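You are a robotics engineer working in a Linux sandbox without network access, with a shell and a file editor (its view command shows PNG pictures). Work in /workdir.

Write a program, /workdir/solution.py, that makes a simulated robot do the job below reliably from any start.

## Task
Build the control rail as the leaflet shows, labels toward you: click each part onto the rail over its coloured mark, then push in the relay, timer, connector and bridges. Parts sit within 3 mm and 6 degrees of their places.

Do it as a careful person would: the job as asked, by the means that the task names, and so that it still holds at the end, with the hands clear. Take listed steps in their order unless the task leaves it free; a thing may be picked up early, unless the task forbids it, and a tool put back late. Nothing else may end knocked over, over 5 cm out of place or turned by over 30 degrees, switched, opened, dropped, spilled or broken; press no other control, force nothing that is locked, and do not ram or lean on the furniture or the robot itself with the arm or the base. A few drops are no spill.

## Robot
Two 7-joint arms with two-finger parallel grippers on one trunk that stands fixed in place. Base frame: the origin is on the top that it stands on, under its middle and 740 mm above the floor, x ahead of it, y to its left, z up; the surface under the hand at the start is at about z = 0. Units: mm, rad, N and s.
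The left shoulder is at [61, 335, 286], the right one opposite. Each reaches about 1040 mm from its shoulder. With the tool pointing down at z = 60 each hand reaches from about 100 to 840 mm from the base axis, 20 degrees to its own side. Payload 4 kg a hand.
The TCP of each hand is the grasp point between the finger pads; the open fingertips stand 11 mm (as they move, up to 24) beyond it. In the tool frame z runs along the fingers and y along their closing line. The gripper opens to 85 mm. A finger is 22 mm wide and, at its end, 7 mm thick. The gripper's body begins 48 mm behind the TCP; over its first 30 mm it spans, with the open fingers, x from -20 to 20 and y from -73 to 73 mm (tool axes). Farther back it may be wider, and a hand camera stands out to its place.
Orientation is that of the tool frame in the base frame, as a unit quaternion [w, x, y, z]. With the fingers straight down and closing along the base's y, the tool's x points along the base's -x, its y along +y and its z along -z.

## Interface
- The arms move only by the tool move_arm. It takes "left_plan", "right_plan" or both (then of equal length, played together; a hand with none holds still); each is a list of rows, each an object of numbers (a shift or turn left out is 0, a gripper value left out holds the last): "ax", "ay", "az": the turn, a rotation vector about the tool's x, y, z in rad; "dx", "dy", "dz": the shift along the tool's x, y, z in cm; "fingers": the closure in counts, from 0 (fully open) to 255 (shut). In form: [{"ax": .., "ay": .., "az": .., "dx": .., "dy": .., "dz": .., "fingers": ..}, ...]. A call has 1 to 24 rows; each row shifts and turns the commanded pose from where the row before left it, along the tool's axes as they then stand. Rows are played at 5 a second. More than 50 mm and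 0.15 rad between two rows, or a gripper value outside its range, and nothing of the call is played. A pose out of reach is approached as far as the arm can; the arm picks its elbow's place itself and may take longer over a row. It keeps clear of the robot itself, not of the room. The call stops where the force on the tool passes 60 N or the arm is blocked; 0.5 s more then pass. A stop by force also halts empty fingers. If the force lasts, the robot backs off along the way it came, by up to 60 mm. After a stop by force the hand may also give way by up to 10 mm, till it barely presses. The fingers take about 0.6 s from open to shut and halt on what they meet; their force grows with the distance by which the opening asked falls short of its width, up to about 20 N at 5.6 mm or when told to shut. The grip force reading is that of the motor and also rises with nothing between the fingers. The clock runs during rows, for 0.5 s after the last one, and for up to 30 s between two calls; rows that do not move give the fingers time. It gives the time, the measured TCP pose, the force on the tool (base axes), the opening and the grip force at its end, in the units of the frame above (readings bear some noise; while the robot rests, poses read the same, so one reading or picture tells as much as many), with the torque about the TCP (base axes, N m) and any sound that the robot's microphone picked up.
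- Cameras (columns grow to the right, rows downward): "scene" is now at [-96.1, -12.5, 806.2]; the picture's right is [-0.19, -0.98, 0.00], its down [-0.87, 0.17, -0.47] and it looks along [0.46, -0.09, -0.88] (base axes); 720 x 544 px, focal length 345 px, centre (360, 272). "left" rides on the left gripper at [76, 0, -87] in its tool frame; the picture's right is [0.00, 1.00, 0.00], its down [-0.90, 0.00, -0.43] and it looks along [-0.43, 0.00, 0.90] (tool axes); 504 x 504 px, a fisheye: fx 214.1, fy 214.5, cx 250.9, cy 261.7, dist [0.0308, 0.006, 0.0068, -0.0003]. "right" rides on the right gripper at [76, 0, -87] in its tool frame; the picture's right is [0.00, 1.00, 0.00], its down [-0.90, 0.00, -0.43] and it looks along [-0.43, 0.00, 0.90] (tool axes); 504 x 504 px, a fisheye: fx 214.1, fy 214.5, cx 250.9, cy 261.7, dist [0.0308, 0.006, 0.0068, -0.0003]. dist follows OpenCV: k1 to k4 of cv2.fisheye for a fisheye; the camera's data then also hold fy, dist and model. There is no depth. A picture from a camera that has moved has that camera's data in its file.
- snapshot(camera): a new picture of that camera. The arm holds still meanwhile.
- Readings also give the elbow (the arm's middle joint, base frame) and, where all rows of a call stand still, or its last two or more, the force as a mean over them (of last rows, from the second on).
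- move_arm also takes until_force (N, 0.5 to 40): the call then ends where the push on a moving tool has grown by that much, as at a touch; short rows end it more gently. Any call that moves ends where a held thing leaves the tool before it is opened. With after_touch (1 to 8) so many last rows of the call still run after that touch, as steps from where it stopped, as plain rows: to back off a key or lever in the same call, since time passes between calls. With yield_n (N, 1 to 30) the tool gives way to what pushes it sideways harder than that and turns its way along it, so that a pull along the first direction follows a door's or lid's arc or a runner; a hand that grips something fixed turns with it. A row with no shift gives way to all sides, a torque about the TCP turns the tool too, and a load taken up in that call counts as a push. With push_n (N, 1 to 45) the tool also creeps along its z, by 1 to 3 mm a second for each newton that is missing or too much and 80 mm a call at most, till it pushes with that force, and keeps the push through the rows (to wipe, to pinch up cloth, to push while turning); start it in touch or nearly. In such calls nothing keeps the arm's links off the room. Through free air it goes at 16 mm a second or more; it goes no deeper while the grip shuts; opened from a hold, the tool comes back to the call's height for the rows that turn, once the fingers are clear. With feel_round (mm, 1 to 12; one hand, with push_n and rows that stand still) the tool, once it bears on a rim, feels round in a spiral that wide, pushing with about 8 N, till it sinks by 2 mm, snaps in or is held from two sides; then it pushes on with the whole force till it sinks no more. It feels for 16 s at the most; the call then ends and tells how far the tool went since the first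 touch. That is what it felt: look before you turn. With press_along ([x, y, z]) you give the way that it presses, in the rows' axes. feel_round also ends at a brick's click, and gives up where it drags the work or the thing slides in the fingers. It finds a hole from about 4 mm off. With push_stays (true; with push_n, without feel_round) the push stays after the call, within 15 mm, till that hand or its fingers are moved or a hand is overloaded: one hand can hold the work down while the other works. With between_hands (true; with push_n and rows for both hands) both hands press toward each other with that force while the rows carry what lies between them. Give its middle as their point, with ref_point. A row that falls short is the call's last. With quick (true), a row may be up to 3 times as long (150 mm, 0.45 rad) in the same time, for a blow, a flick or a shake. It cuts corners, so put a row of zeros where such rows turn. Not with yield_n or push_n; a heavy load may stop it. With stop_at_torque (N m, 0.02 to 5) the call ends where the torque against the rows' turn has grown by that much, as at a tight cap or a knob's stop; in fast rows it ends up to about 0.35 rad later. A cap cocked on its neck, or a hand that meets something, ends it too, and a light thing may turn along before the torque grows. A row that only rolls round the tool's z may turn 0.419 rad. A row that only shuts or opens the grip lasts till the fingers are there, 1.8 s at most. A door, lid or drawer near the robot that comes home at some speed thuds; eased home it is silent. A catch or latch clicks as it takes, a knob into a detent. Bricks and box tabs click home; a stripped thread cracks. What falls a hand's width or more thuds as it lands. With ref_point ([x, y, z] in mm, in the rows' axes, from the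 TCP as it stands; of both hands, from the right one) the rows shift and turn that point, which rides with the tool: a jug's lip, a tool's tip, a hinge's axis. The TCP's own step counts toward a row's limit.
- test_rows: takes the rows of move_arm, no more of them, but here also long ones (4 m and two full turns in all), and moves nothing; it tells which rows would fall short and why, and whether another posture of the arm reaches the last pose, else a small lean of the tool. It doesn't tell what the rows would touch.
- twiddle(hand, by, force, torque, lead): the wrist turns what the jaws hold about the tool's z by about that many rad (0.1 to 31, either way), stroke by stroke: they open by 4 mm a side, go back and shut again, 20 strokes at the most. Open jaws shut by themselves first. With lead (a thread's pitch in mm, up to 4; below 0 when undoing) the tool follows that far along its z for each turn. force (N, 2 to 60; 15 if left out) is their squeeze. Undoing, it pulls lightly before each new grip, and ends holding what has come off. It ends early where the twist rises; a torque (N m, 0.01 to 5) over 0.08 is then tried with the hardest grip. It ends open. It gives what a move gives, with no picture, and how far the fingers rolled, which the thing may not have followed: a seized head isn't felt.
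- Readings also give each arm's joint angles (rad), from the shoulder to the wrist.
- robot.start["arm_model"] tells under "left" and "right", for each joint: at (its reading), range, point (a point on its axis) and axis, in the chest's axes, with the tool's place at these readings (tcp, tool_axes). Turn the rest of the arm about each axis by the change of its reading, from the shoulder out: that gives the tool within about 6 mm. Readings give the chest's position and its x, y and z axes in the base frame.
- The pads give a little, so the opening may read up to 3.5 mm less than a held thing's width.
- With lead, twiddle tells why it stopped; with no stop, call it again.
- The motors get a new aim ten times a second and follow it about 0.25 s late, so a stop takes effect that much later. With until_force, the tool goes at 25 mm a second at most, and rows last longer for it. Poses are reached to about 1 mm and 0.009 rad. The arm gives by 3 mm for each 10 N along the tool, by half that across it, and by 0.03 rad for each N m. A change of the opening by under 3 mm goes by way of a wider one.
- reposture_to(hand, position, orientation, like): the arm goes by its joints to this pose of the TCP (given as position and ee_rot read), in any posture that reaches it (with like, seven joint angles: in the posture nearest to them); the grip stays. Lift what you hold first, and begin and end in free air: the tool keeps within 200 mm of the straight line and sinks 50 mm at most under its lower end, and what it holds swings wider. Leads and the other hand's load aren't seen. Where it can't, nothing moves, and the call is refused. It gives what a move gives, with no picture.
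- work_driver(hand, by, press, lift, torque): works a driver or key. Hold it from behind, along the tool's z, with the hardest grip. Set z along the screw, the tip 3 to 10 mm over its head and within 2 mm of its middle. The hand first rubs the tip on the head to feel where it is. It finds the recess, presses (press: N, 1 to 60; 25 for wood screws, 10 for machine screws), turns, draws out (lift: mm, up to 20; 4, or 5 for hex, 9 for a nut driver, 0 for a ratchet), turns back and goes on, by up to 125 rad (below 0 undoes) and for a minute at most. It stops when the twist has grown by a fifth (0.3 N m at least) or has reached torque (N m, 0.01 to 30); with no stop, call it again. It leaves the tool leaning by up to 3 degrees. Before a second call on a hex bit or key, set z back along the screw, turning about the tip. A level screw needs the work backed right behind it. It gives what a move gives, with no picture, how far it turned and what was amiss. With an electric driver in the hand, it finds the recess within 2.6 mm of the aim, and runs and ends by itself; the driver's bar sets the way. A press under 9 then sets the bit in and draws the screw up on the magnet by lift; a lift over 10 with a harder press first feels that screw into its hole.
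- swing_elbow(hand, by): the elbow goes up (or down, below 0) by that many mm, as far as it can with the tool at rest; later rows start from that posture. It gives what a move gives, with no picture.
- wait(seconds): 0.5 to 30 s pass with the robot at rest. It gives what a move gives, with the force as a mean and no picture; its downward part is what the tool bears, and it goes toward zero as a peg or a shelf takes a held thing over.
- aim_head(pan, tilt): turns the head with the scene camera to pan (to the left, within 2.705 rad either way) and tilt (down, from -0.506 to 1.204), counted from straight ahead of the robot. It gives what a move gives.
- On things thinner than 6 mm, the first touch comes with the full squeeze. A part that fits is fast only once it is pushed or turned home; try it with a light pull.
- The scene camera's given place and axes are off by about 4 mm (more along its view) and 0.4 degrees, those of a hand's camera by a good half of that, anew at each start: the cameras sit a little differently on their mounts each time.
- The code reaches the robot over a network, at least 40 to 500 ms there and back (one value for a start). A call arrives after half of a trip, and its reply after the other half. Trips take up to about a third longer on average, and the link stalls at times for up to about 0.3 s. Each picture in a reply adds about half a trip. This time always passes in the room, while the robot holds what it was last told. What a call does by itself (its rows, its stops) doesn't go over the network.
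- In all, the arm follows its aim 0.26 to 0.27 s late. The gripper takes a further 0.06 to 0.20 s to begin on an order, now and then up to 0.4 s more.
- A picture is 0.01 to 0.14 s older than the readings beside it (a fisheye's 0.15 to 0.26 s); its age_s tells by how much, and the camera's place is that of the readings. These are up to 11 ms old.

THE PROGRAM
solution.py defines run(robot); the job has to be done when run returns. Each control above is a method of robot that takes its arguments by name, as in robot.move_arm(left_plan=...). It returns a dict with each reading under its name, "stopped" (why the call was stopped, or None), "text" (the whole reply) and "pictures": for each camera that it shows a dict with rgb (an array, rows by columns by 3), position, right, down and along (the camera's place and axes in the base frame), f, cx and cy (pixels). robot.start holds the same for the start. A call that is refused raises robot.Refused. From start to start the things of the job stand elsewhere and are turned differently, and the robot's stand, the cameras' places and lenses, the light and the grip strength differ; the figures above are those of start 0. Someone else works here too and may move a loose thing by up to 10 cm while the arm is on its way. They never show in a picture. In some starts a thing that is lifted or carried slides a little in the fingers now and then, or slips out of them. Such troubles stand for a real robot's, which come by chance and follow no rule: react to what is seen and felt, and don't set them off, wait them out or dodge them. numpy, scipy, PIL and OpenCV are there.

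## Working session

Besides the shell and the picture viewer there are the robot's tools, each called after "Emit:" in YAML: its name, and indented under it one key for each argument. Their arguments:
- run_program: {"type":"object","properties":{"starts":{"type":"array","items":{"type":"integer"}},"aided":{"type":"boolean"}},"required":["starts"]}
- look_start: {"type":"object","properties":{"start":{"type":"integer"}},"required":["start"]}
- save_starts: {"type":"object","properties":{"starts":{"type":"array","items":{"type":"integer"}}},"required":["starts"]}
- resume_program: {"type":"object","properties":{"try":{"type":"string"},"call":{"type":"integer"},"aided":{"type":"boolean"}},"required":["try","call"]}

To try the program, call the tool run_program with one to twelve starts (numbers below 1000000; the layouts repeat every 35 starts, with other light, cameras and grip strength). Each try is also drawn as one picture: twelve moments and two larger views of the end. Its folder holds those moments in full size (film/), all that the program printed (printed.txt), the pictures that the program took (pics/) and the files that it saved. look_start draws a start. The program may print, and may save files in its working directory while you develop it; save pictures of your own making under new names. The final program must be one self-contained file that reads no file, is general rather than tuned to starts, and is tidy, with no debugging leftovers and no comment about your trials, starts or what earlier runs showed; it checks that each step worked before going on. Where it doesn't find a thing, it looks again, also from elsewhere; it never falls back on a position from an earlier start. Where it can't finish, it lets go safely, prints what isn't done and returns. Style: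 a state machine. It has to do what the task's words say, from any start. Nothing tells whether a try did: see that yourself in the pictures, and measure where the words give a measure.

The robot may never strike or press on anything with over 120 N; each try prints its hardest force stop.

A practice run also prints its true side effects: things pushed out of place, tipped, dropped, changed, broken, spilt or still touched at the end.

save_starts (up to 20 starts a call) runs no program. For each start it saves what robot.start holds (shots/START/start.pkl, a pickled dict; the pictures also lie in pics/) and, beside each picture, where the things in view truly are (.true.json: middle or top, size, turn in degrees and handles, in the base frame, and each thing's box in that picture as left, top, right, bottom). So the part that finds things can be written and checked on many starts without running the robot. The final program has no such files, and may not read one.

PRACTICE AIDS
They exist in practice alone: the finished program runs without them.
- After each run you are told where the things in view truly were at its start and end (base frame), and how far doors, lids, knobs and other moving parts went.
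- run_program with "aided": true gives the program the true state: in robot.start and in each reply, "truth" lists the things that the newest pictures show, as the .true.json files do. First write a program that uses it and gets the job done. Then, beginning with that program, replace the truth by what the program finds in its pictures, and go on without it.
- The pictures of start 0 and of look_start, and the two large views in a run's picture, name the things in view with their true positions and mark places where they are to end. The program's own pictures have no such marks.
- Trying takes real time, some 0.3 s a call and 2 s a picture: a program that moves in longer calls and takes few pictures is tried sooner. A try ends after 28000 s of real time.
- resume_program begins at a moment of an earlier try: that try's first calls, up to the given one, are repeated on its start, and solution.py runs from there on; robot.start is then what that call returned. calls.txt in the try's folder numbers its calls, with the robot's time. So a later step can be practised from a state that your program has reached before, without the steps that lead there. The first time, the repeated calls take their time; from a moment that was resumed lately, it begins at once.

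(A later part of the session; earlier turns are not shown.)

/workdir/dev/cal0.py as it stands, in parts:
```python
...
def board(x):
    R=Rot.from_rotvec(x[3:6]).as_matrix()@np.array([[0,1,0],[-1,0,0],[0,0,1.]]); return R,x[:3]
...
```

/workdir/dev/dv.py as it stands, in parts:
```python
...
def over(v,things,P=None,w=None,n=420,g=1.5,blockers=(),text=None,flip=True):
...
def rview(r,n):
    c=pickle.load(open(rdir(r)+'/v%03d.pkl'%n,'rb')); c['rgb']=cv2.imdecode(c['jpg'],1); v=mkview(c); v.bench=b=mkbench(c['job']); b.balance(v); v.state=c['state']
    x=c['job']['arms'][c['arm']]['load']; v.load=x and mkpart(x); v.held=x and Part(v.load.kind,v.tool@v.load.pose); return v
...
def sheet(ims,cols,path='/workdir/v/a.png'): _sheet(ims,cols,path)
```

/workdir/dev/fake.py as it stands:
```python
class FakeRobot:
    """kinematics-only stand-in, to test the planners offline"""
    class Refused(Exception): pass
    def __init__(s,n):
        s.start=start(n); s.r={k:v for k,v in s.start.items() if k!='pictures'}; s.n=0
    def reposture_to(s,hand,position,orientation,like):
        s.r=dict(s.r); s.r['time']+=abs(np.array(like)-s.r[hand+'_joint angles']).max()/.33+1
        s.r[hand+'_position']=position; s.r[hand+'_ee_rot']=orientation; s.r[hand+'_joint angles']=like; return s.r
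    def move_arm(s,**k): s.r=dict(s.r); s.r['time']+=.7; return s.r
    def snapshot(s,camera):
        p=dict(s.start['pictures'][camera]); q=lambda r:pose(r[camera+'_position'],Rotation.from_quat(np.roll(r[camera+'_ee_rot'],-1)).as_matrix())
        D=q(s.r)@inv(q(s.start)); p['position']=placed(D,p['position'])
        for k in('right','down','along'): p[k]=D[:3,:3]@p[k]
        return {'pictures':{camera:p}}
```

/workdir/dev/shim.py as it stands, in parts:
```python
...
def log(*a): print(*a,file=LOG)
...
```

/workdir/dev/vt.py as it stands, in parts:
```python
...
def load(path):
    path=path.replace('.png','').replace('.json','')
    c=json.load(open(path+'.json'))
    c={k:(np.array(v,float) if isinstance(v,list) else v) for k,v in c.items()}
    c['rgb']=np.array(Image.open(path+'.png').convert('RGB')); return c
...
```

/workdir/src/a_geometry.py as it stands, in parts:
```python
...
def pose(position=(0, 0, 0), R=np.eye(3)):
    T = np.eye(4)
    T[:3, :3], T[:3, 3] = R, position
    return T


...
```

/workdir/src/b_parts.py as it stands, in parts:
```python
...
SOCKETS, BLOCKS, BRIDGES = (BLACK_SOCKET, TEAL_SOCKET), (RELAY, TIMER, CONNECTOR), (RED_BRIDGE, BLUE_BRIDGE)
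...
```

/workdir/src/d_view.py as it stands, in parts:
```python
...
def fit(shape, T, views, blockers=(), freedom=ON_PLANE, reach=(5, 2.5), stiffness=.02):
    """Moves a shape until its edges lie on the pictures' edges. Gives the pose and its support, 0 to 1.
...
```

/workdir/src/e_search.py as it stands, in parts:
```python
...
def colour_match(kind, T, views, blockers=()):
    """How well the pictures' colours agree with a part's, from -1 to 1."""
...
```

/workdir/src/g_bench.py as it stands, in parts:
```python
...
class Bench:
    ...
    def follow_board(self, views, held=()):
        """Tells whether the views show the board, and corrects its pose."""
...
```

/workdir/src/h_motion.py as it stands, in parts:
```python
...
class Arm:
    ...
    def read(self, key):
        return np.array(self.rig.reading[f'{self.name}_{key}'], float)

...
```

Emit:
run_program:
  starts: [2,3,5,10,20,21,23,24,25,27,30,31]
  aided: true

```text
start 2: the program ran to its end; ended at 1921 s after 1158 calls; force stops 0; side effects: none; picture: runs/020_start2/film.png
truly, at the start (base frame, mm): red bridge middle [293.0, 308.0, 16.0], turned -180.0 degrees; red bridge middle [120.0, -64.0, 5.0], turned 151.0 degrees; blue bridge middle [328.0, 65.0, 5.0], turned 25.0 degrees; power supply middle [345.0, -72.0, 28.0], turned 136.0 degrees; circuit breaker middle [232.0, -461.0, 32.0], turned -75.0 degrees; black relay socket middle [26.0, -105.0, 14.0], turned -64.0 degrees; teal timer socket middle [435.0, -239.0, 14.0], turned 84.0 degrees; grey rail terminal middle [407.0, 324.0, 23.0], turned 107.0 degrees; grey rail terminal middle [38.0, 212.0, 23.0], turned 56.0 degrees; grey rail terminal middle [63.0, 436.0, 23.0], turned -5.0 degrees; grey rail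 terminal middle [405.0, 422.0, 23.0], turned -179.0 degrees; blue rail terminal middle [97.0, 133.0, 23.0], turned 106.0 degrees; blue rail terminal middle [338.0, 132.0, 23.0], turned 129.0 degrees; green rail terminal middle [148.0, 479.0, 23.0], turned -84.0 degrees; green rail terminal middle [-62.0, 152.0, 23.0], turned 165.0 degrees; end stop middle [254.0, 484.0, 19.0], turned -17.0 degrees
truly, at the end (base frame, mm): red bridge middle [210.0, -9.0, 62.0], turned -90.0 degrees; red bridge middle [210.0, 15.0, 62.0], turned 90.0 degrees; blue bridge middle [210.0, -34.0, 62.0], turned 90.0 degrees; power supply middle [210.0, 112.0, 42.0], turned -90.0 degrees; circuit breaker middle [210.0, 82.0, 45.0], turned -89.0 degrees; black relay socket middle [210.0, 61.0, 28.0], turned -90.0 degrees; teal timer socket middle [210.0, 39.0, 28.0], turned 90.0 degrees; grey rail terminal middle [210.0, 10.0, 37.0], turned 90.0 degrees; grey rail terminal middle [210.0, -3.0, 37.0], turned 90.0 degrees; grey rail terminal middle [210.0, -15.0, 37.0], turned -90.0 degrees; grey rail terminal middle [210.0, 22.0, 37.0], turned 90.0 degrees; blue rail terminal middle [210.0, -40.0, 37.0], turned 90.0 degrees; blue rail terminal middle [210.0, -28.0, 37.0], turned 90.0 degrees; green rail terminal middle [210.0, -65.0, 37.0], turned -90.0 degrees; green rail terminal middle [210.0, -52.0, 37.0], turned 90.0 degrees; end stop middle [210.0, -76.0, 33.0], turned -90.0 degrees
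insert 154: the breaker has slid in the hand
set_down 158: the right arm was stopped: stopped (right hand):
grasp 180: the left hand did not get to [417. -82.  64.]: s
grasp 203: the right hand did not get to [418. -81.  53.]: 
grasp 248: the right hand was stopped on its way up: stoppe
carry 461: the grey terminal has slid in the hand
carry 851: the right arm was stopped: stopped (right hand):
The control rail is built.
sim 1921 s, cpu 164 s, calls 1158, views 165

start 3: the program ran to its end; ended at 1719 s after 931 calls; force stops 0; side effects: none; picture: runs/020_start3/film.png
truly, at the start (base frame, mm): red bridge middle [242.0, 394.0, 5.0], turned -15.0 degrees; red bridge middle [87.0, 254.0, 5.0], turned -1.0 degrees; blue bridge middle [268.0, 103.0, 5.0], turned 173.0 degrees; power supply middle [569.0, -335.0, 28.0], turned -16.0 degrees; circuit breaker middle [428.0, -183.0, 32.0], turned 129.0 degrees; black relay socket middle [432.0, -98.0, 14.0], turned -113.0 degrees; teal timer socket middle [410.0, -543.0, 14.0], turned -98.0 degrees; grey rail terminal middle [465.0, 343.0, 23.0], turned 102.0 degrees; grey rail terminal middle [382.0, 425.0, 23.0], turned -84.0 degrees; grey rail terminal middle [408.0, 182.0, 27.0], turned -90.0 degrees; grey rail terminal middle [568.0, 213.0, 23.0], turned 9.0 degrees; blue rail terminal middle [484.0, 240.0, 23.0], turned 86.0 degrees; blue rail terminal middle [439.0, 52.0, 23.0], turned -137.0 degrees; green rail terminal middle [88.0, 35.0, 23.0], turned -147.0 degrees; green rail terminal middle [188.0, 49.0, 23.0], turned -166.0 degrees; end stop middle [185.0, 124.0, 19.0], turned -35.0 degrees
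truly, at the end (base frame, mm): red bridge middle [310.0, -84.0, 62.0], turned 90.0 degrees; red bridge middle [310.0, -109.0, 62.0], turned 90.0 degrees; blue bridge middle [310.0, -134.0, 62.0], turned 90.0 degrees; power supply middle [310.0, 12.0, 42.0], turned -90.0 degrees; circuit breaker middle [310.0, -18.0, 45.0], turned -90.0 degrees; black relay socket middle [310.0, -38.0, 28.0], turned -90.0 degrees; teal timer socket middle [310.0, -60.0, 28.0], turned -90.0 degrees; grey rail terminal middle [310.0, -90.0, 37.0], turned 90.0 degrees; grey rail terminal middle [310.0, -103.0, 37.0], turned -90.0 degrees; grey rail terminal middle [310.0, -78.0, 37.0], turned -90.0 degrees; grey rail terminal middle [310.0, -115.0, 37.0], turned 90.0 degrees; blue rail terminal middle [310.0, -127.0, 37.0], turned 90.0 degrees; blue rail terminal middle [310.0, -140.0, 37.0], turned -90.0 degrees; green rail terminal middle [310.0, -165.0, 37.0], turned 90.0 degrees; green rail terminal middle [310.0, -152.0, 37.0], turned -90.0 degrees; end stop middle [310.0, -176.0, 33.0], turned -90.0 degrees
carry 110: the power supply has slid in the hand
The control rail is built.
sim 1719 s, cpu 114 s, calls 931, views 132

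start 5: the program ran to its end; ended at 1678 s after 980 calls; force stops 0; side effects: none; picture: runs/020_start5/film.png
truly, at the start (base frame, mm): red bridge middle [317.0, 238.0, 5.0], turned -176.0 degrees; red bridge middle [409.0, 83.0, 16.0], turned 0.0 degrees; blue bridge middle [278.0, 265.0, 5.0], turned 144.0 degrees; power supply middle [526.0, -570.0, 28.0], turned -143.0 degrees; circuit breaker middle [368.0, -626.0, 32.0], turned 10.0 degrees; black relay socket middle [148.0, -291.0, 14.0], turned 51.0 degrees; teal timer socket middle [291.0, -606.0, 14.0], turned 86.0 degrees; grey rail terminal middle [138.0, 227.0, 23.0], turned -100.0 degrees; grey rail terminal middle [141.0, -104.0, 23.0], turned 79.0 degrees; grey rail terminal middle [403.0, 296.0, 23.0], turned 9.0 degrees; grey rail terminal middle [128.0, 10.0, 23.0], turned 67.0 degrees; blue rail terminal middle [99.0, 142.0, 23.0], turned 67.0 degrees; blue rail terminal middle [542.0, 126.0, 23.0], turned 152.0 degrees; green rail terminal middle [456.0, -24.0, 23.0], turned -36.0 degrees; green rail terminal middle [160.0, 78.0, 23.0], turned 32.0 degrees; end stop middle [408.0, 46.0, 23.0], turned -90.0 degrees
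truly, at the end (base frame, mm): red bridge middle [310.0, -185.0, 62.0], turned 90.0 degrees; red bridge middle [309.0, -209.0, 62.0], turned -90.0 degrees; blue bridge middle [310.0, -234.0, 62.0], turned 90.0 degrees; power supply middle [310.0, -89.0, 42.0], turned -90.0 degrees; circuit breaker middle [310.0, -118.0, 45.0], turned -90.0 degrees; black relay socket middle [310.0, -138.0, 28.0], turned 90.0 degrees; teal timer socket middle [310.0, -160.0, 28.0], turned 90.0 degrees; grey rail terminal middle [310.0, -203.0, 37.0], turned -90.0 degrees; grey rail terminal middle [310.0, -178.0, 37.0], turned 90.0 degrees; grey rail terminal middle [310.0, -191.0, 37.0], turned -90.0 degrees; grey rail terminal middle [310.0, -215.0, 37.0], turned -90.0 degrees; blue rail terminal middle [310.0, -240.0, 37.0], turned 90.0 degrees; blue rail terminal middle [310.0, -228.0, 37.0], turned 90.0 degrees; green rail terminal middle [310.0, -253.0, 37.0], turned -91.0 degrees; green rail terminal middle [310.0, -265.0, 37.0], turned 90.0 degrees; end stop middle [309.0, -276.0, 33.0], turned -91.0 degrees
carry 333: the grey terminal has slid in the hand
carry 596: the end stop has slid in the hand
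The control rail is built.
sim 1678 s, cpu 100 s, calls 980, views 134

start 10: the program ran to its end; ended at 1656 s after 1014 calls; force stops 0; side effects: none; picture: runs/020_start10/film.png
truly, at the start (base frame, mm): red bridge middle [193.0, 169.0, 5.0], turned -39.0 degrees; red bridge middle [311.0, 253.0, 16.0], turned -180.0 degrees; blue bridge middle [99.0, 222.0, 5.0], turned -110.0 degrees; power supply middle [402.0, -281.0, 32.0], turned -92.0 degrees; circuit breaker middle [150.0, -260.0, 32.0], turned 157.0 degrees; black relay socket middle [491.0, -369.0, 11.0], turned -177.0 degrees; teal timer socket middle [345.0, -555.0, 14.0], turned 6.0 degrees; grey rail terminal middle [439.0, -38.0, 23.0], turned -175.0 degrees; grey rail terminal middle [368.0, 376.0, 23.0], turned -118.0 degrees; grey rail terminal middle [79.0, 123.0, 23.0], turned 4.0 degrees; grey rail terminal middle [141.0, 43.0, 23.0], turned -118.0 degrees; blue rail terminal middle [209.0, 357.0, 23.0], turned -67.0 degrees; blue rail terminal middle [583.0, 225.0, 23.0], turned 31.0 degrees; green rail terminal middle [225.0, -30.0, 23.0], turned -3.0 degrees; green rail terminal middle [280.0, 356.0, 23.0], turned -59.0 degrees; end stop middle [501.0, 270.0, 19.0], turned -36.0 degrees
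truly, at the end (base frame, mm): red bridge middle [310.0, -84.0, 62.0], turned 90.0 degrees; red bridge middle [309.0, -109.0, 62.0], turned -90.0 degrees; blue bridge middle [310.0, -134.0, 62.0], turned 90.0 degrees; power supply middle [310.0, 12.0, 42.0], turned -90.0 degrees; circuit breaker middle [310.0, -18.0, 45.0], turned -90.0 degrees; black relay socket middle [310.0, -38.0, 28.0], turned 90.0 degrees; teal timer socket middle [310.0, -60.0, 28.0], turned 90.0 degrees; grey rail terminal middle [310.0, -90.0, 37.0], turned 90.0 degrees; grey rail terminal middle [310.0, -78.0, 37.0], turned 90.0 degrees; grey rail terminal middle [310.0, -115.0, 37.0], turned -90.0 degrees; grey rail terminal middle [310.0, -103.0, 37.0], turned -90.0 degrees; blue rail terminal middle [310.0, -140.0, 37.0], turned -90.0 degrees; blue rail terminal middle [310.0, -127.0, 37.0], turned -90.0 degrees; green rail terminal middle [310.0, -152.0, 37.0], turned -90.0 degrees; green rail terminal middle [310.0, -165.0, 37.0], turned 90.0 degrees; end stop middle [310.0, -176.0, 33.0], turned -90.0 degrees
grasp 174: the fingers closed to 0 mm on the black socket
approach 866: the red bridge is not where it was
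The control rail is built.
sim 1656 s, cpu 159 s, calls 1010, views 142

start 20: the program ran to its end; ended at 1435 s after 908 calls; force stops 0; side effects: none; picture: runs/020_start20/film.png
truly, at the start (base frame, mm): red bridge middle [261.0, 262.0, 5.0], turned -32.0 degrees; red bridge middle [445.0, 232.0, 5.0], turned 94.0 degrees; blue bridge middle [202.0, -26.0, 5.0], turned -32.0 degrees; power supply middle [347.0, -664.0, 28.0], turned 40.0 degrees; circuit breaker middle [422.0, -271.0, 32.0], turned 107.0 degrees; black relay socket middle [480.0, -468.0, 14.0], turned -70.0 degrees; teal timer socket middle [79.0, -460.0, 14.0], turned 92.0 degrees; grey rail terminal middle [148.0, 250.0, 23.0], turned -11.0 degrees; grey rail terminal middle [107.0, 168.0, 23.0], turned -86.0 degrees; grey rail terminal middle [515.0, 136.0, 23.0], turned -80.0 degrees; grey rail terminal middle [458.0, 283.0, 23.0], turned -61.0 degrees; blue rail terminal middle [510.0, 92.0, 23.0], turned -108.0 degrees; blue rail terminal middle [107.0, -12.0, 23.0], turned 88.0 degrees; green rail terminal middle [462.0, -181.0, 23.0], turned -134.0 degrees; green rail terminal middle [400.0, -95.0, 23.0], turned 160.0 degrees; end stop middle [127.0, 21.0, 19.0], turned -83.0 degrees
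truly, at the end (base frame, mm): red bridge middle [310.0, -184.0, 62.0], turned 90.0 degrees; red bridge middle [310.0, -209.0, 62.0], turned 89.0 degrees; blue bridge middle [310.0, -233.0, 62.0], turned 89.0 degrees; power supply middle [310.0, -88.0, 42.0], turned -90.0 degrees; circuit breaker middle [310.0, -118.0, 45.0], turned -90.0 degrees; black relay socket middle [310.0, -138.0, 28.0], turned -90.0 degrees; teal timer socket middle [310.0, -160.0, 28.0], turned -90.0 degrees; grey rail terminal middle [310.0, -215.0, 37.0], turned -90.0 degrees; grey rail terminal middle [310.0, -203.0, 37.0], turned -90.0 degrees; grey rail terminal middle [310.0, -190.0, 37.0], turned -90.0 degrees; grey rail terminal middle [310.0, -178.0, 37.0], turned -90.0 degrees; blue rail terminal middle [310.0, -228.0, 37.0], turned -90.0 degrees; blue rail terminal middle [310.0, -240.0, 37.0], turned 90.0 degrees; green rail terminal middle [310.0, -265.0, 37.0], turned -90.0 degrees; green rail terminal middle [310.0, -252.0, 37.0], turned 89.0 degrees; end stop middle [310.0, -276.0, 33.0], turned 89.0 degrees
The control rail is built.
sim 1435 s, cpu 92 s, calls 908, views 127

start 21: the program ran to its end; ended at 1507 s after 996 calls; force stops 0; side effects: none; picture: runs/020_start21/film.png
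truly, at the start (base frame, mm): red bridge middle [393.0, 391.0, 16.0], turned -180.0 degrees; red bridge middle [433.0, 156.0, 5.0], turned -129.0 degrees; blue bridge middle [242.0, 460.0, 5.0], turned -102.0 degrees; power supply middle [422.0, -66.0, 28.0], turned 76.0 degrees; circuit breaker middle [146.0, -268.0, 32.0], turned 136.0 degrees; black relay socket middle [161.0, -356.0, 14.0], turned -93.0 degrees; teal timer socket middle [385.0, -292.0, 18.0], turned -90.0 degrees; grey rail terminal middle [544.0, 277.0, 23.0], turned 100.0 degrees; grey rail terminal middle [159.0, 384.0, 23.0], turned 47.0 degrees; grey rail terminal middle [73.0, 141.0, 23.0], turned 34.0 degrees; grey rail terminal middle [321.0, 487.0, 23.0], turned 42.0 degrees; blue rail terminal middle [404.0, 93.0, 23.0], turned -174.0 degrees; blue rail terminal middle [139.0, 67.0, 23.0], turned -30.0 degrees; green rail terminal middle [590.0, 399.0, 23.0], turned -98.0 degrees; green rail terminal middle [422.0, 442.0, 23.0], turned 61.0 degrees; end stop middle [566.0, 318.0, 19.0], turned -87.0 degrees
truly, at the end (base frame, mm): red bridge middle [310.0, -8.0, 62.0], turned 90.0 degrees; red bridge middle [310.0, 16.0, 62.0], turned 90.0 degrees; blue bridge middle [310.0, -33.0, 62.0], turned 90.0 degrees; power supply middle [310.0, 112.0, 42.0], turned -90.0 degrees; circuit breaker middle [310.0, 82.0, 45.0], turned -90.0 degrees; black relay socket middle [310.0, 62.0, 28.0], turned 90.0 degrees; teal timer socket middle [310.0, 39.0, 28.0], turned -90.0 degrees; grey rail terminal middle [310.0, 22.0, 37.0], turned 90.0 degrees; grey rail terminal middle [310.0, -15.0, 37.0], turned -90.0 degrees; grey rail terminal middle [310.0, 10.0, 37.0], turned 90.0 degrees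; grey rail terminal middle [310.0, -3.0, 37.0], turned 90.0 degrees; blue rail terminal middle [310.0, -27.0, 37.0], turned 90.0 degrees; blue rail terminal middle [310.0, -40.0, 37.0], turned -90.0 degrees; green rail terminal middle [310.0, -52.0, 37.0], turned -90.0 degrees; green rail terminal middle [310.0, -65.0, 37.0], turned -90.0 degrees; end stop middle [310.0, -76.0, 33.0], turned -90.0 degrees
carry 850: the right arm was stopped: stopped (right hand):
The control rail is built.
sim 1507 s, cpu 106 s, calls 996, views 136

start 23: the program ran to its end; ended at 1477 s after 927 calls; force stops 0; side effects: none; picture: runs/020_start23/film.png
truly, at the start (base frame, mm): red bridge middle [312.0, 10.0, 12.0], turned 11.0 degrees; red bridge middle [424.0, -175.0, 5.0], turned 42.0 degrees; blue bridge middle [119.0, -141.0, 5.0], turned 66.0 degrees; power supply middle [110.0, -485.0, 28.0], turned 171.0 degrees; circuit breaker middle [523.0, -484.0, 32.0], turned -121.0 degrees; black relay socket middle [169.0, -428.0, 14.0], turned -177.0 degrees; teal timer socket middle [415.0, -284.0, 14.0], turned 24.0 degrees; grey rail terminal middle [359.0, 325.0, 23.0], turned 114.0 degrees; grey rail terminal middle [391.0, 6.0, 23.0], turned 103.0 degrees; grey rail terminal middle [75.0, 73.0, 23.0], turned 24.0 degrees; grey rail terminal middle [192.0, 128.0, 23.0], turned 23.0 degrees; blue rail terminal middle [102.0, 215.0, 23.0], turned 101.0 degrees; blue rail terminal middle [133.0, -58.0, 23.0], turned -166.0 degrees; green rail terminal middle [185.0, 251.0, 23.0], turned -135.0 degrees; green rail terminal middle [191.0, -104.0, 23.0], turned 96.0 degrees; end stop middle [544.0, 81.0, 19.0], turned -41.0 degrees
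truly, at the end (base frame, mm): red bridge middle [309.0, -210.0, 62.0], turned 90.0 degrees; red bridge middle [310.0, -185.0, 62.0], turned 90.0 degrees; blue bridge middle [310.0, -234.0, 62.0], turned 90.0 degrees; power supply middle [310.0, -89.0, 42.0], turned -90.0 degrees; circuit breaker middle [310.0, -118.0, 45.0], turned -90.0 degrees; black relay socket middle [310.0, -139.0, 28.0], turned -90.0 degrees; teal timer socket middle [310.0, -161.0, 28.0], turned 90.0 degrees; grey rail terminal middle [310.0, -191.0, 37.0], turned 90.0 degrees; grey rail terminal middle [310.0, -178.0, 37.0], turned 90.0 degrees; grey rail terminal middle [310.0, -215.0, 37.0], turned -90.0 degrees; grey rail terminal middle [310.0, -203.0, 37.0], turned -89.0 degrees; blue rail terminal middle [310.0, -240.0, 37.0], turned 90.0 degrees; blue rail terminal middle [310.0, -228.0, 37.0], turned -90.0 degrees; green rail terminal middle [310.0, -265.0, 37.0], turned 90.0 degrees; green rail terminal middle [310.0, -253.0, 37.0], turned -90.0 degrees; end stop middle [310.0, -276.0, 33.0], turned 90.0 degrees
The control rail is built.
sim 1477 s, cpu 99 s, calls 927, views 128

start 24: the program ran to its end; ended at 2138 s after 1161 calls; force stops 0; side effects: none; picture: runs/020_start24/film.png
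truly, at the start (base frame, mm): red bridge middle [208.0, 73.0, 5.0], turned 152.0 degrees; red bridge middle [197.0, 143.0, 5.0], turned -56.0 degrees; blue bridge middle [329.0, 347.0, 5.0], turned 110.0 degrees; power supply middle [431.0, -142.0, 28.0], turned -44.0 degrees; circuit breaker middle [504.0, -379.0, 32.0], turned 8.0 degrees; black relay socket middle [148.0, -276.0, 14.0], turned -172.0 degrees; teal timer socket middle [432.0, -530.0, 14.0], turned -6.0 degrees; grey rail terminal middle [408.0, 290.0, 27.0], turned -90.0 degrees; grey rail terminal middle [431.0, 400.0, 23.0], turned -107.0 degrees; grey rail terminal middle [528.0, 216.0, 23.0], turned -149.0 degrees; grey rail terminal middle [425.0, -47.0, 23.0], turned -70.0 degrees; blue rail terminal middle [112.0, 243.0, 23.0], turned -7.0 degrees; blue rail terminal middle [429.0, 20.0, 23.0], turned 82.0 degrees; green rail terminal middle [408.0, 218.0, 27.0], turned -90.0 degrees; green rail terminal middle [548.0, 364.0, 23.0], turned 68.0 degrees; end stop middle [195.0, -58.0, 19.0], turned -62.0 degrees
truly, at the end (base frame, mm): red bridge middle [310.0, -80.0, 89.0], turned -90.0 degrees; red bridge middle [310.0, -84.0, 62.0], turned 86.0 degrees; blue bridge middle [329.0, 347.0, 5.0], turned 110.0 degrees; power supply middle [310.0, 11.0, 42.0], turned -90.0 degrees; circuit breaker middle [310.0, -18.0, 45.0], turned -90.0 degrees; black relay socket middle [310.0, -39.0, 28.0], turned 90.0 degrees; teal timer socket middle [310.0, -61.0, 28.0], turned 90.0 degrees; grey rail terminal middle [310.0, -91.0, 37.0], turned -90.0 degrees; grey rail terminal middle [310.0, -115.0, 37.0], turned 90.0 degrees; grey rail terminal middle [310.0, -103.0, 37.0], turned 90.0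 degrees; grey rail terminal middle [310.0, -78.0, 37.0], turned -90.0 degrees; blue rail terminal middle [310.0, -140.0, 37.0], turned -90.0 degrees; blue rail terminal middle [310.0, -128.0, 37.0], turned 91.0 degrees; green rail terminal middle [310.0, -153.0, 37.0], turned -90.0 degrees; green rail terminal middle [310.0, -165.0, 37.0], turned 90.0 degrees; end stop middle [310.0, -176.0, 33.0], turned -91.0 degrees
verify 761: the red bridge is not in its holes
grasp 784: the fingers closed to 0 mm on the red bridge
grasp 810: the fingers closed to 0 mm on the red bridge
grasp 835: the fingers closed to 0 mm on the red bridge
grasp 861: the fingers closed to 0 mm on the red bridge
grasp 886: the fingers closed to 0 mm on the red bridge
grasp 913: the fingers closed to 0 mm on the red bridge
grasp 938: the fingers closed to 0 mm on the red bridge
Not done: not fitted: red bridge, red bridge, blue bridge.
sim 2138 s, cpu 217 s, calls 1160, views 179

start 25: the program ran to its end; ended at 1825 s after 1064 calls; force stops 0; side effects: none; picture: runs/020_start25/film.png
truly, at the start (base frame, mm): red bridge middle [493.0, 218.0, 5.0], turned -37.0 degrees; red bridge middle [195.0, 22.0, 5.0], turned 71.0 degrees; blue bridge middle [463.0, 175.0, 5.0], turned 9.0 degrees; power supply middle [402.0, -558.0, 28.0], turned -160.0 degrees; circuit breaker middle [203.0, -544.0, 32.0], turned -119.0 degrees; black relay socket middle [526.0, -403.0, 14.0], turned -98.0 degrees; teal timer socket middle [385.0, -392.0, 18.0], turned -90.0 degrees; grey rail terminal middle [571.0, 225.0, 23.0], turned -54.0 degrees; grey rail terminal middle [287.0, 367.0, 23.0], turned 59.0 degrees; grey rail terminal middle [534.0, 351.0, 23.0], turned -91.0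 degrees; grey rail terminal middle [445.0, 15.0, 23.0], turned 23.0 degrees; blue rail terminal middle [497.0, 262.0, 23.0], turned -82.0 degrees; blue rail terminal middle [127.0, 112.0, 23.0], turned 21.0 degrees; green rail terminal middle [84.0, 238.0, 23.0], turned 93.0 degrees; green rail terminal middle [191.0, 297.0, 23.0], turned -92.0 degrees; end stop middle [143.0, -103.0, 19.0], turned 129.0 degrees
truly, at the end (base frame, mm): red bridge middle [309.0, -109.0, 62.0], turned -90.0 degrees; red bridge middle [310.0, -85.0, 62.0], turned 90.0 degrees; blue bridge middle [309.0, -133.0, 62.0], turned 90.0 degrees; power supply middle [310.0, 12.0, 42.0], turned -90.0 degrees; circuit breaker middle [310.0, -18.0, 45.0], turned -90.0 degrees; black relay socket middle [310.0, -38.0, 28.0], turned -90.0 degrees; teal timer socket middle [310.0, -60.0, 28.0], turned -90.0 degrees; grey rail terminal middle [310.0, -103.0, 37.0], turned 90.0 degrees; grey rail terminal middle [310.0, -115.0, 37.0], turned -89.0 degrees; grey rail terminal middle [310.0, -90.0, 37.0], turned -90.0 degrees; grey rail terminal middle [310.0, -78.0, 37.0], turned 90.0 degrees; blue rail terminal middle [310.0, -128.0, 37.0], turned -90.0 degrees; blue rail terminal middle [310.0, -140.0, 37.0], turned -90.0 degrees; green rail terminal middle [310.0, -152.0, 37.0], turned -90.0 degrees; green rail terminal middle [310.0, -165.0, 37.0], turned 90.0 degrees; end stop middle [310.0, -176.0, 33.0], turned 90.0 degrees
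carry 486: the right arm was stopped: stopped (right hand):
insert 560: the green terminal has slid in the hand
The control rail is built.
sim 1825 s, cpu 104 s, calls 1062, views 158

start 27: the program ran to its end; ended at 2283 s after 1168 calls; force stops 0; side effects: none; picture: runs/020_start27/film.png
truly, at the start (base frame, mm): red bridge middle [195.0, 375.0, 5.0], turned 134.0 degrees; red bridge middle [397.0, 289.0, 16.0], turned 180.0 degrees; blue bridge middle [227.0, 7.0, 5.0], turned -97.0 degrees; power supply middle [426.0, -131.0, 28.0], turned 119.0 degrees; circuit breaker middle [270.0, -572.0, 32.0], turned 134.0 degrees; black relay socket middle [165.0, -274.0, 14.0], turned 54.0 degrees; teal timer socket middle [221.0, -479.0, 14.0], turned 89.0 degrees; grey rail terminal middle [69.0, 226.0, 23.0], turned 23.0 degrees; grey rail terminal middle [209.0, 152.0, 23.0], turned -135.0 degrees; grey rail terminal middle [511.0, 210.0, 23.0], turned 105.0 degrees; grey rail terminal middle [521.0, 286.0, 23.0], turned 79.0 degrees; blue rail terminal middle [435.0, 56.0, 23.0], turned 64.0 degrees; blue rail terminal middle [331.0, 409.0, 23.0], turned 172.0 degrees; green rail terminal middle [408.0, 218.0, 27.0], turned -90.0 degrees; green rail terminal middle [131.0, 51.0, 23.0], turned 174.0 degrees; end stop middle [410.0, 404.0, 19.0], turned -17.0 degrees
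truly, at the end (base frame, mm): red bridge middle [310.0, -84.0, 62.0], turned 90.0 degrees; red bridge middle [309.0, -109.0, 62.0], turned -90.0 degrees; blue bridge middle [309.0, -134.0, 62.0], turned -90.0 degrees; power supply middle [310.0, 12.0, 42.0], turned -90.0 degrees; circuit breaker middle [310.0, -18.0, 45.0], turned -90.0 degrees; black relay socket middle [310.0, -38.0, 28.0], turned -90.0 degrees; teal timer socket middle [310.0, -61.0, 28.0], turned 89.0 degrees; grey rail terminal middle [310.0, -115.0, 37.0], turned 90.0 degrees; grey rail terminal middle [310.0, -103.0, 37.0], turned 90.0 degrees; grey rail terminal middle [310.0, -78.0, 37.0], turned 89.0 degrees; grey rail terminal middle [310.0, -90.0, 37.0], turned 90.0 degrees; blue rail terminal middle [310.0, -128.0, 37.0], turned 90.0 degrees; blue rail terminal middle [310.0, -140.0, 37.0], turned 90.0 degrees; green rail terminal middle [310.0, -152.0, 37.0], turned -90.0 degrees; green rail terminal middle [310.0, -165.0, 37.0], turned 90.0 degrees; end stop middle [310.0, -176.0, 33.0], turned -90.0 degrees
approach 77: the power supply is not where it was
carry 98: the right arm was stopped: stopped (right hand):
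grasp 119: the left hand did not get to [468. -44.  44.]: s
grasp 140: the left hand did not get to [467. -45.  44.]: s
grasp 167: the right hand did not get to [468. -43.  44.]: 
carry 295: the black socket has slid in the hand
hand_over 1094: the blue bridge has slid in the hand
set_down 1096: the right arm was stopped: stopped (left hand): 
The control rail is built.
sim 2283 s, cpu 144 s, calls 1168, views 164

start 30: the program ran to its end; ended at 1772 s after 1085 calls; force stops 0; side effects: none; picture: runs/020_start30/film.png
truly, at the start (base frame, mm): red bridge middle [62.0, 572.0, 5.0], turned 180.0 degrees; red bridge middle [142.0, 561.0, 5.0], turned 177.0 degrees; blue bridge middle [139.0, 284.0, 5.0], turned -177.0 degrees; power supply middle [23.0, -101.0, 28.0], turned -106.0 degrees; circuit breaker middle [92.0, 41.0, 32.0], turned 18.0 degrees; black relay socket middle [376.0, 180.0, 14.0], turned -149.0 degrees; teal timer socket middle [332.0, -281.0, 14.0], turned -111.0 degrees; grey rail terminal middle [382.0, 334.0, 6.0], turned 131.0 degrees; grey rail terminal middle [316.0, 592.0, 23.0], turned 84.0 degrees; grey rail terminal middle [500.0, 492.0, 23.0], turned 169.0 degrees; grey rail terminal middle [437.0, 513.0, 23.0], turned -43.0 degrees; blue rail terminal middle [145.0, 384.0, 23.0], turned -150.0 degrees; blue rail terminal middle [420.0, 606.0, 23.0], turned -36.0 degrees; green rail terminal middle [439.0, 421.0, 23.0], turned -39.0 degrees; green rail terminal middle [139.0, 495.0, 23.0], turned -159.0 degrees; end stop middle [136.0, 172.0, 19.0], turned 131.0 degrees
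truly, at the end (base frame, mm): red bridge middle [261.0, 142.0, 62.0], turned 90.0 degrees; red bridge middle [261.0, 166.0, 62.0], turned 90.0 degrees; blue bridge middle [261.0, 116.0, 62.0], turned 90.0 degrees; power supply middle [260.0, 262.0, 42.0], turned -90.0 degrees; circuit breaker middle [260.0, 232.0, 45.0], turned -90.0 degrees; black relay socket middle [260.0, 212.0, 28.0], turned 90.0 degrees; teal timer socket middle [260.0, 190.0, 28.0], turned -90.0 degrees; grey rail terminal middle [260.0, 135.0, 37.0], turned 90.0 degrees; grey rail terminal middle [260.0, 147.0, 37.0], turned -89.0 degrees; grey rail terminal middle [260.0, 172.0, 37.0], turned 90.0 degrees; grey rail terminal middle [260.0, 160.0, 37.0], turned -90.0 degrees; blue rail terminal middle [260.0, 110.0, 37.0], turned 90.0 degrees; blue rail terminal middle [260.0, 123.0, 37.0], turned -90.0 degrees; green rail terminal middle [260.0, 98.0, 37.0], turned 90.0 degrees; green rail terminal middle [260.0, 85.0, 37.0], turned -90.0 degrees; end stop middle [260.0, 74.0, 33.0], turned 90.0 degrees
grasp 570: the green terminal has slipped from the grip
grasp 946: the fingers closed to 16 mm on the blue bridge
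grasp 984: the fingers closed to 0 mm on the blue bridge
The control rail is built.
sim 1772 s, cpu 118 s, calls 1085, views 149

start 31: the program ran to its end; ended at 1751 s after 980 calls; force stops 0; side effects: none; picture: runs/020_start31/film.png
truly, at the start (base frame, mm): red bridge middle [159.0, 181.0, 5.0], turned -70.0 degrees; red bridge middle [467.0, 310.0, 5.0], turned 175.0 degrees; blue bridge middle [413.0, 405.0, 16.0], turned 0.0 degrees; power supply middle [434.0, 19.0, 28.0], turned 96.0 degrees; circuit breaker middle [125.0, -190.0, 32.0], turned 112.0 degrees; black relay socket middle [271.0, -366.0, 14.0], turned 106.0 degrees; teal timer socket middle [505.0, -314.0, 11.0], turned -22.0 degrees; grey rail terminal middle [214.0, 525.0, 23.0], turned -67.0 degrees; grey rail terminal middle [90.0, 220.0, 23.0], turned -15.0 degrees; grey rail terminal middle [502.0, 510.0, 23.0], turned 27.0 degrees; grey rail terminal middle [421.0, 215.0, 23.0], turned -132.0 degrees; blue rail terminal middle [205.0, 389.0, 23.0], turned 171.0 degrees; blue rail terminal middle [180.0, 301.0, 23.0], turned -18.0 degrees; green rail terminal middle [343.0, 520.0, 23.0], turned -105.0 degrees; green rail terminal middle [414.0, 151.0, 23.0], turned 24.0 degrees; end stop middle [153.0, 77.0, 19.0], turned 78.0 degrees
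truly, at the end (base frame, mm): red bridge middle [310.0, 67.0, 62.0], turned 90.0 degrees; red bridge middle [311.0, 41.0, 62.0], turned 90.0 degrees; blue bridge middle [310.0, 16.0, 62.0], turned -90.0 degrees; power supply middle [310.0, 162.0, 42.0], turned -90.0 degrees; circuit breaker middle [310.0, 132.0, 45.0], turned -90.0 degrees; black relay socket middle [310.0, 112.0, 28.0], turned 90.0 degrees; teal timer socket middle [310.0, 90.0, 28.0], turned -90.0 degrees; grey rail terminal middle [310.0, 60.0, 37.0], turned -90.0 degrees; grey rail terminal middle [310.0, 35.0, 37.0], turned -90.0 degrees; grey rail terminal middle [310.0, 47.0, 37.0], turned 90.0 degrees; grey rail terminal middle [310.0, 72.0, 37.0], turned -90.0 degrees; blue rail terminal middle [310.0, 10.0, 37.0], turned 90.0 degrees; blue rail terminal middle [310.0, 23.0, 37.0], turned -90.0 degrees; green rail terminal middle [310.0, -15.0, 37.0], turned 90.0 degrees; green rail terminal middle [310.0, -2.0, 37.0], turned -91.0 degrees; end stop middle [310.0, -26.0, 33.0], turned -90.0 degrees
grasp 762: the fingers closed to 0 mm on the red bridge
The control rail is built.
sim 1750 s, cpu 136 s, calls 980, views 138
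```

```bash
cd /workdir; grep -H "PRESS.*False\|heard:.*pop\|^reseat" runs/020_start*/log.txt | sed 's#runs/020_start##; s#/log.txt##; s/  */ /g' | cut -c1-150; grep -c REFUSED runs/020_start*/log.txt | sed 's#runs/020_start##; s#/log.txt##' | tr '\n' ' '; echo; dev/L 020_start24 735 790 130 | grep -v "1x\[0.0 0.0 0.0\] \["
```

```text
23: 300 512s move l 1x[0.0 0.0 0.0] f129 [ 310.1 -172.2 69.9] F [ 0.4 -0.1 -0.1] g 42.1 0.1 heard: pop
23:reseat grey terminal cpu 60
27: PRESS timer left False snap 0 pops 0 [-0.1 -0.1 7.5]
27: PRESS timer left False snap 0 pops 0 [-0.6 -0.3 7.6]
10:4 2:0 20:0 21:0 23:0 24:1 25:2 27:0 3:0 30:0 31:0 5:0 
 735 1280s repo l [310.8 -82.4 141.4] F [ 0.1 -0.5 -0.4] g 9.0 22.0 
 view 109 left
 HELD red bridge carry v 109 across 0.9 rot 1.6 slip 1.2/1.0 sup 0.58 true [ 0.8 -0.3 1.3] tilt 1
 738 1283s l 1x[0.1 -0.2 15.2] {'uf': 6} [309.5 -82.2 126.7] F [-0.1 0.1 0. ] g 9.0 21.9 
 739 1285s l 1x[-0.1 0.4 15.5] {'uf': 6} [309.7 -82.6 111.9] F [-0.4 0.6 1.2] g 9.0 21.6 
insert red bridge cpu 87
 view 110 left
 HELD red bridge insert v 110 across 0.7 rot 1.7 slip 1.0/0.8 sup 0.54 true [ 0.2 -0.1 1.6] tilt 1
 742 1288s l 1x[0.2 0.1 4.8] [309.6 -82.3 106.3] F [-0.7 1.4 0. ] g 9.0 21.6 
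 743 1289s l 4x[0.0 0.0 0.0] [309.6 -82.4 106.5] F [ 0. 0.8 -0.2] g 9.0 22.1 
 744 1291s l 3x[0.0 0.0 2.0] [310. -82.6 104.1] F [0.4 0.9 0.1] g 9.0 21.7 
 745 1292s l 3x[0.0 0.0 2.0] [310.4 -82.4 103.1] F [-0.5 -0.6 0.3] g 9.0 21.6 
 746 1294s l 3x[0.0 0.0 2.0] [310.5 -82.7 101. ] F [-0.3 -1.6 0.7] g 9.0 21.8 
 747 1295s l 3x[-0.0 -0.0 2.0] [310.3 -82.8 98.3] F [-0.3 -1.2 0.5] g 9.0 22.1 
 748 1296s l 3x[-0.0 -0.0 2.0] [310.3 -82.9 96.5] F [-0.4 -0.3 1.4] g 9.0 21.9 
 749 1298s l 3x[-0.0 -0.0 2.0] [310.7 -82.9 95. ] F [-1.9 -0.5 0.3] g 9.0 21.8 
 750 1299s l 3x[-0.0 0.0 2.0] [310.5 -82.9 93.9] F [-3.1 0.6 2.8] g 9.0 21.8 
 751 1301s l 3x[0.0 -0.2 2.0] [310.4 -82.8 93.9] F [-2.2 0.6 5.3] g 9.0 21.3 
 752 1302s l 3x[0.0 0.0 2.0] [310.4 -82.8 93.8] F [-3.4 1.7 11.4] g 9.0 22.0 
 753 1304s l 3x[0.1 -0.3 2.0] [310.4 -82.9 93.8] F [-3.3 1.4 12.7] g 9.0 21.6 
 754 1305s l 3x[0.1 -0.3 2.0] [310.4 -83. 93.8] F [-3.5 2.8 17.1] g 9.0 22.4 
 755 1306s l 3x[0.2 -0.3 2.0] [310.4 -83.1 93.7] F [-3.3 4.7 20. ] g 9.0 21.7 
 756 1308s l 1x[0.2 -0.3 -7.9] [310.2 -83.2 93.8] F [-0.8 0.3 6.9] g 9.0 21.6 
 PRESS red bridge left True snap 0 pops 0 [0.7 0.1 0.6]
release red bridge cpu 87
 757 1309s l 1x[0.0 0.0 0.0] f210 [310.3 -83. 93.9] F [0.2 0.3 0. ] g 15.3 0.0 
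 758 1311s l 4x[-0.3 -0.0 -22.0] [309.9 -82.4 112.4] F [-0.1 1. 1.6] g 15.3 0.1 
 759 1312s l 2x[-0.1 0.0 -11.3] [309.2 -81.7 123.1] F [0.1 0.7 1.9] g 15.3 0.1 
 760 1314s l 1x[0.0 0.0 0.0] f0 [309.2 -81.7 123. ] F [-0.3 0. 0.9] g 84.6 0.1 
verify red bridge cpu 87
 view 111 left
SETBACK the red bridge is not in its holes
recover red bridge cpu 87
search red bridge cpu 87
 762 1316s r 1x[0.0 0.0 0.0] f0 [ 278.4 -329.6 301.9] F [-0.7 1.2 0.4] g 85.1 0.2 
 763 1319s repo l [212.4 173.3 301.8] F [ 0.2 -0.6 0. ] g 84.6 0.1 
 764 1322s repo r [ 259.9 -112.6 170. ] F [-0.8 -0.3 0.7] g 85.1 0.1 
 view 112 right
 767 1326s repo r [ 333.9 -105.2 169.8] F [ 1.3 -0.9 -1. ] g 85.1 0.1 
 view 113 right
 770 1328s repo r [ 326.5 -175.2 170. ] F [0.1 0.1 0. ] g 85.1 0.1 
 view 114 right
 773 1333s repo r [ 127.7 -129.1 170. ] F [0.1 0.2 0.2] g 85.1 0.1 
 view 115 right
plan red bridge cpu 98
approach red bridge cpu 108
 776 1359s repo r [ 278.5 -330.4 301.8] F [-0.1 -0.3 0.4] g 85.1 0.0 
 777 1367s repo l [262.2 -83. 139. ] F [ 0.2 -0.2 -0.1] g 84.6 0.0 
 view 116 left
grasp red bridge cpu 108
 PICK [303. -86. 66.] up 56 left set_down tip [-2.6 3.4 18.3] w 16 53.90838324303664 lean 42 cost 8.4 seen 0.42 73
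 780 1371s l 2x[20.9 2.9 41.0] f93 {'uf': 8} [282.6 -91.7 98.6] F [ 0.3 0.6 -0.4] g 54.0 0.1 
 781 1372s l 3x[3.4 -1.3 7.7] {'uf': 6} [288.9 -93.8 92.7] F [-0.1 -0.4 -0.5] g 54.0 0.0 
 782 1374s l 1x[1.1 1.0 2.6] [288.8 -93.8 89.5] F [-0.1 -0.2 0.4] g 54.0 0.0 
 783 1375s l 1x[-0.0 -0.7 0.2] [289.9 -93.7 89.4] F [ 0.2 -0.6 -0.8] g 54.0 0.1 
 784 1376s l 1x[0.0 0.0 0.0] f255 [289.6 -95.3 94.3] F [-0.6 -1.5 8.1] g 0.0 12.2 
SETBACK the fingers closed to 0 mm on the red bridge
recover red bridge cpu 108
 785 1378s l 1x[0.0 0.0 0.0] f219 [289.5 -95.3 94. ] F [-0.3 0.1 0.3] g 12.2 0.0 
 786 1380s l 4x[-9.6 0.0 -19.8] [279.1 -88.3 108.1] F [ 0. 0. -1.] g 12.2 0.0 
 787 1381s l 3x[-10.9 0.0 -22.6] [266.4 -85.4 129.3] F [-0.2 -0.5 -1.3] g 12.2 0.0 
search red bridge cpu 108
 788 1385s repo l [139. 126.1 301.8] F [-1. -0.6 0.4] g 12.2 0.1 
 789 1388s repo r [ 251.3 -182.9 170. ] F [-0.4 0.2 0. ] g 85.1 0.2 
 view 117 right
```

```bash
cd /workdir; cat > /tmp/c24.py <<'E'
exec(open('/workdir/dev/dv.py').read())
ims=[]; rows=[]
for r in sorted(glob.glob('/workdir/runs/020_start*'))+sorted(glob.glob('/workdir/runs/012_start*')):
    L=open(r+'/log.txt').read().split('\n'); out=[]
    for i,l in enumerate(L):
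        if l.startswith('verify'):
            n=int(L[i+1].split()[1]); c=pickle.load(open(r+'/v%03d.pkl'%n,'rb'))
            if 'bridge' not in c['job']['fitted'][-1]['kind']: continue
            v=rview(r,n); b=v.bench; p=b.fitted[-1]; b.follow_board([v])
            along=np.array([[*b.board.pose[:3,0],0,0,0]]); T,s=fit(p.shape,p.pose,[v],b.fitted[:-1],along,(3,2))
            cm=[round(colour_match(q.kind,q.pose,[v]),2) for q in b.fitted if q.kind in BRIDGES]; out.append('%.2f %s'%(s,np.array(cm)))
            if r.endswith(('020_start24','020_start20','020_start2','020_start3')) and len(cm)==1: ims.append(over(v,p,w=130,n=300,blockers=b.fitted[:-1]))
    if out: print(r[-11:],' | '.join(out))
sheet(ims,4)
E
python /tmp/c24.py
```

```text
020_start10 0.62 [0.94] | 0.51 [0.93 0.94] | 0.41 [1.   1.   0.47]
/020_start2 0.60 [0.65] | 0.57 [0.83 1.  ] | 0.42 [1.   1.   0.54]
020_start20 0.53 [1.] | 0.58 [0.89 1.  ] | 0.52 [1.   1.   0.61]
020_start21 0.39 [0.56] | 0.60 [0.93 0.97] | 0.61 [0.92 0.49 0.96]
020_start23 0.35 [0.95] | 0.31 [0.76 1.  ] | 0.44 [0.76 0.5  0.89]
020_start24 0.21 [0.64]
020_start25 0.63 [0.54] | 0.31 [0.93 0.94] | 0.39 [0.76 0.49 0.94]
020_start27 0.56 [0.74] | 0.58 [0.82 1.  ] | 0.45 [0.76 0.49 0.81]
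/020_start3 0.58 [0.77] | 0.60 [0.93 0.95] | 0.44 [0.92 0.51 0.85]
020_start30 0.34 [0.73] | 0.37 [0.75 1.  ] | 0.37 [1.   1.   0.66]
020_start31 0.61 [0.72] | 0.52 [0.93 0.94] | 0.48 [0.92 0.49 0.89]
/020_start5 0.54 [0.94] | 0.39 [0.93 0.94] | 0.51 [0.92 0.5  0.81]
/012_start1 0.57 [0.65] | 0.54 [0.93 0.94] | 0.54 [1.   1.   0.49]
012_start11 0.66 [0.63] | 0.61 [0.8  0.94] | 0.54 [0.97 1.   0.59]
012_start15 0.60 [0.73] | 0.59 [0.72 0.94] | 0.56 [0.93 1.   0.6 ]
012_start17 0.64 [0.69] | 0.46 [0.93 1.  ] | 0.55 [1.   1.   0.54]
/012_start4 0.57 [0.62] | 0.57 [0.77 0.94] | 0.49 [0.93 1.   0.47]
/012_start7 0.51 [0.71] | 0.34 [0.8  0.94] | 0.48 [0.76 0.5  0.92]
/012_start9 0.60 [0.71] | 0.60 [0.82 1.  ] | 0.56 [0.97 1.   0.6 ]
```

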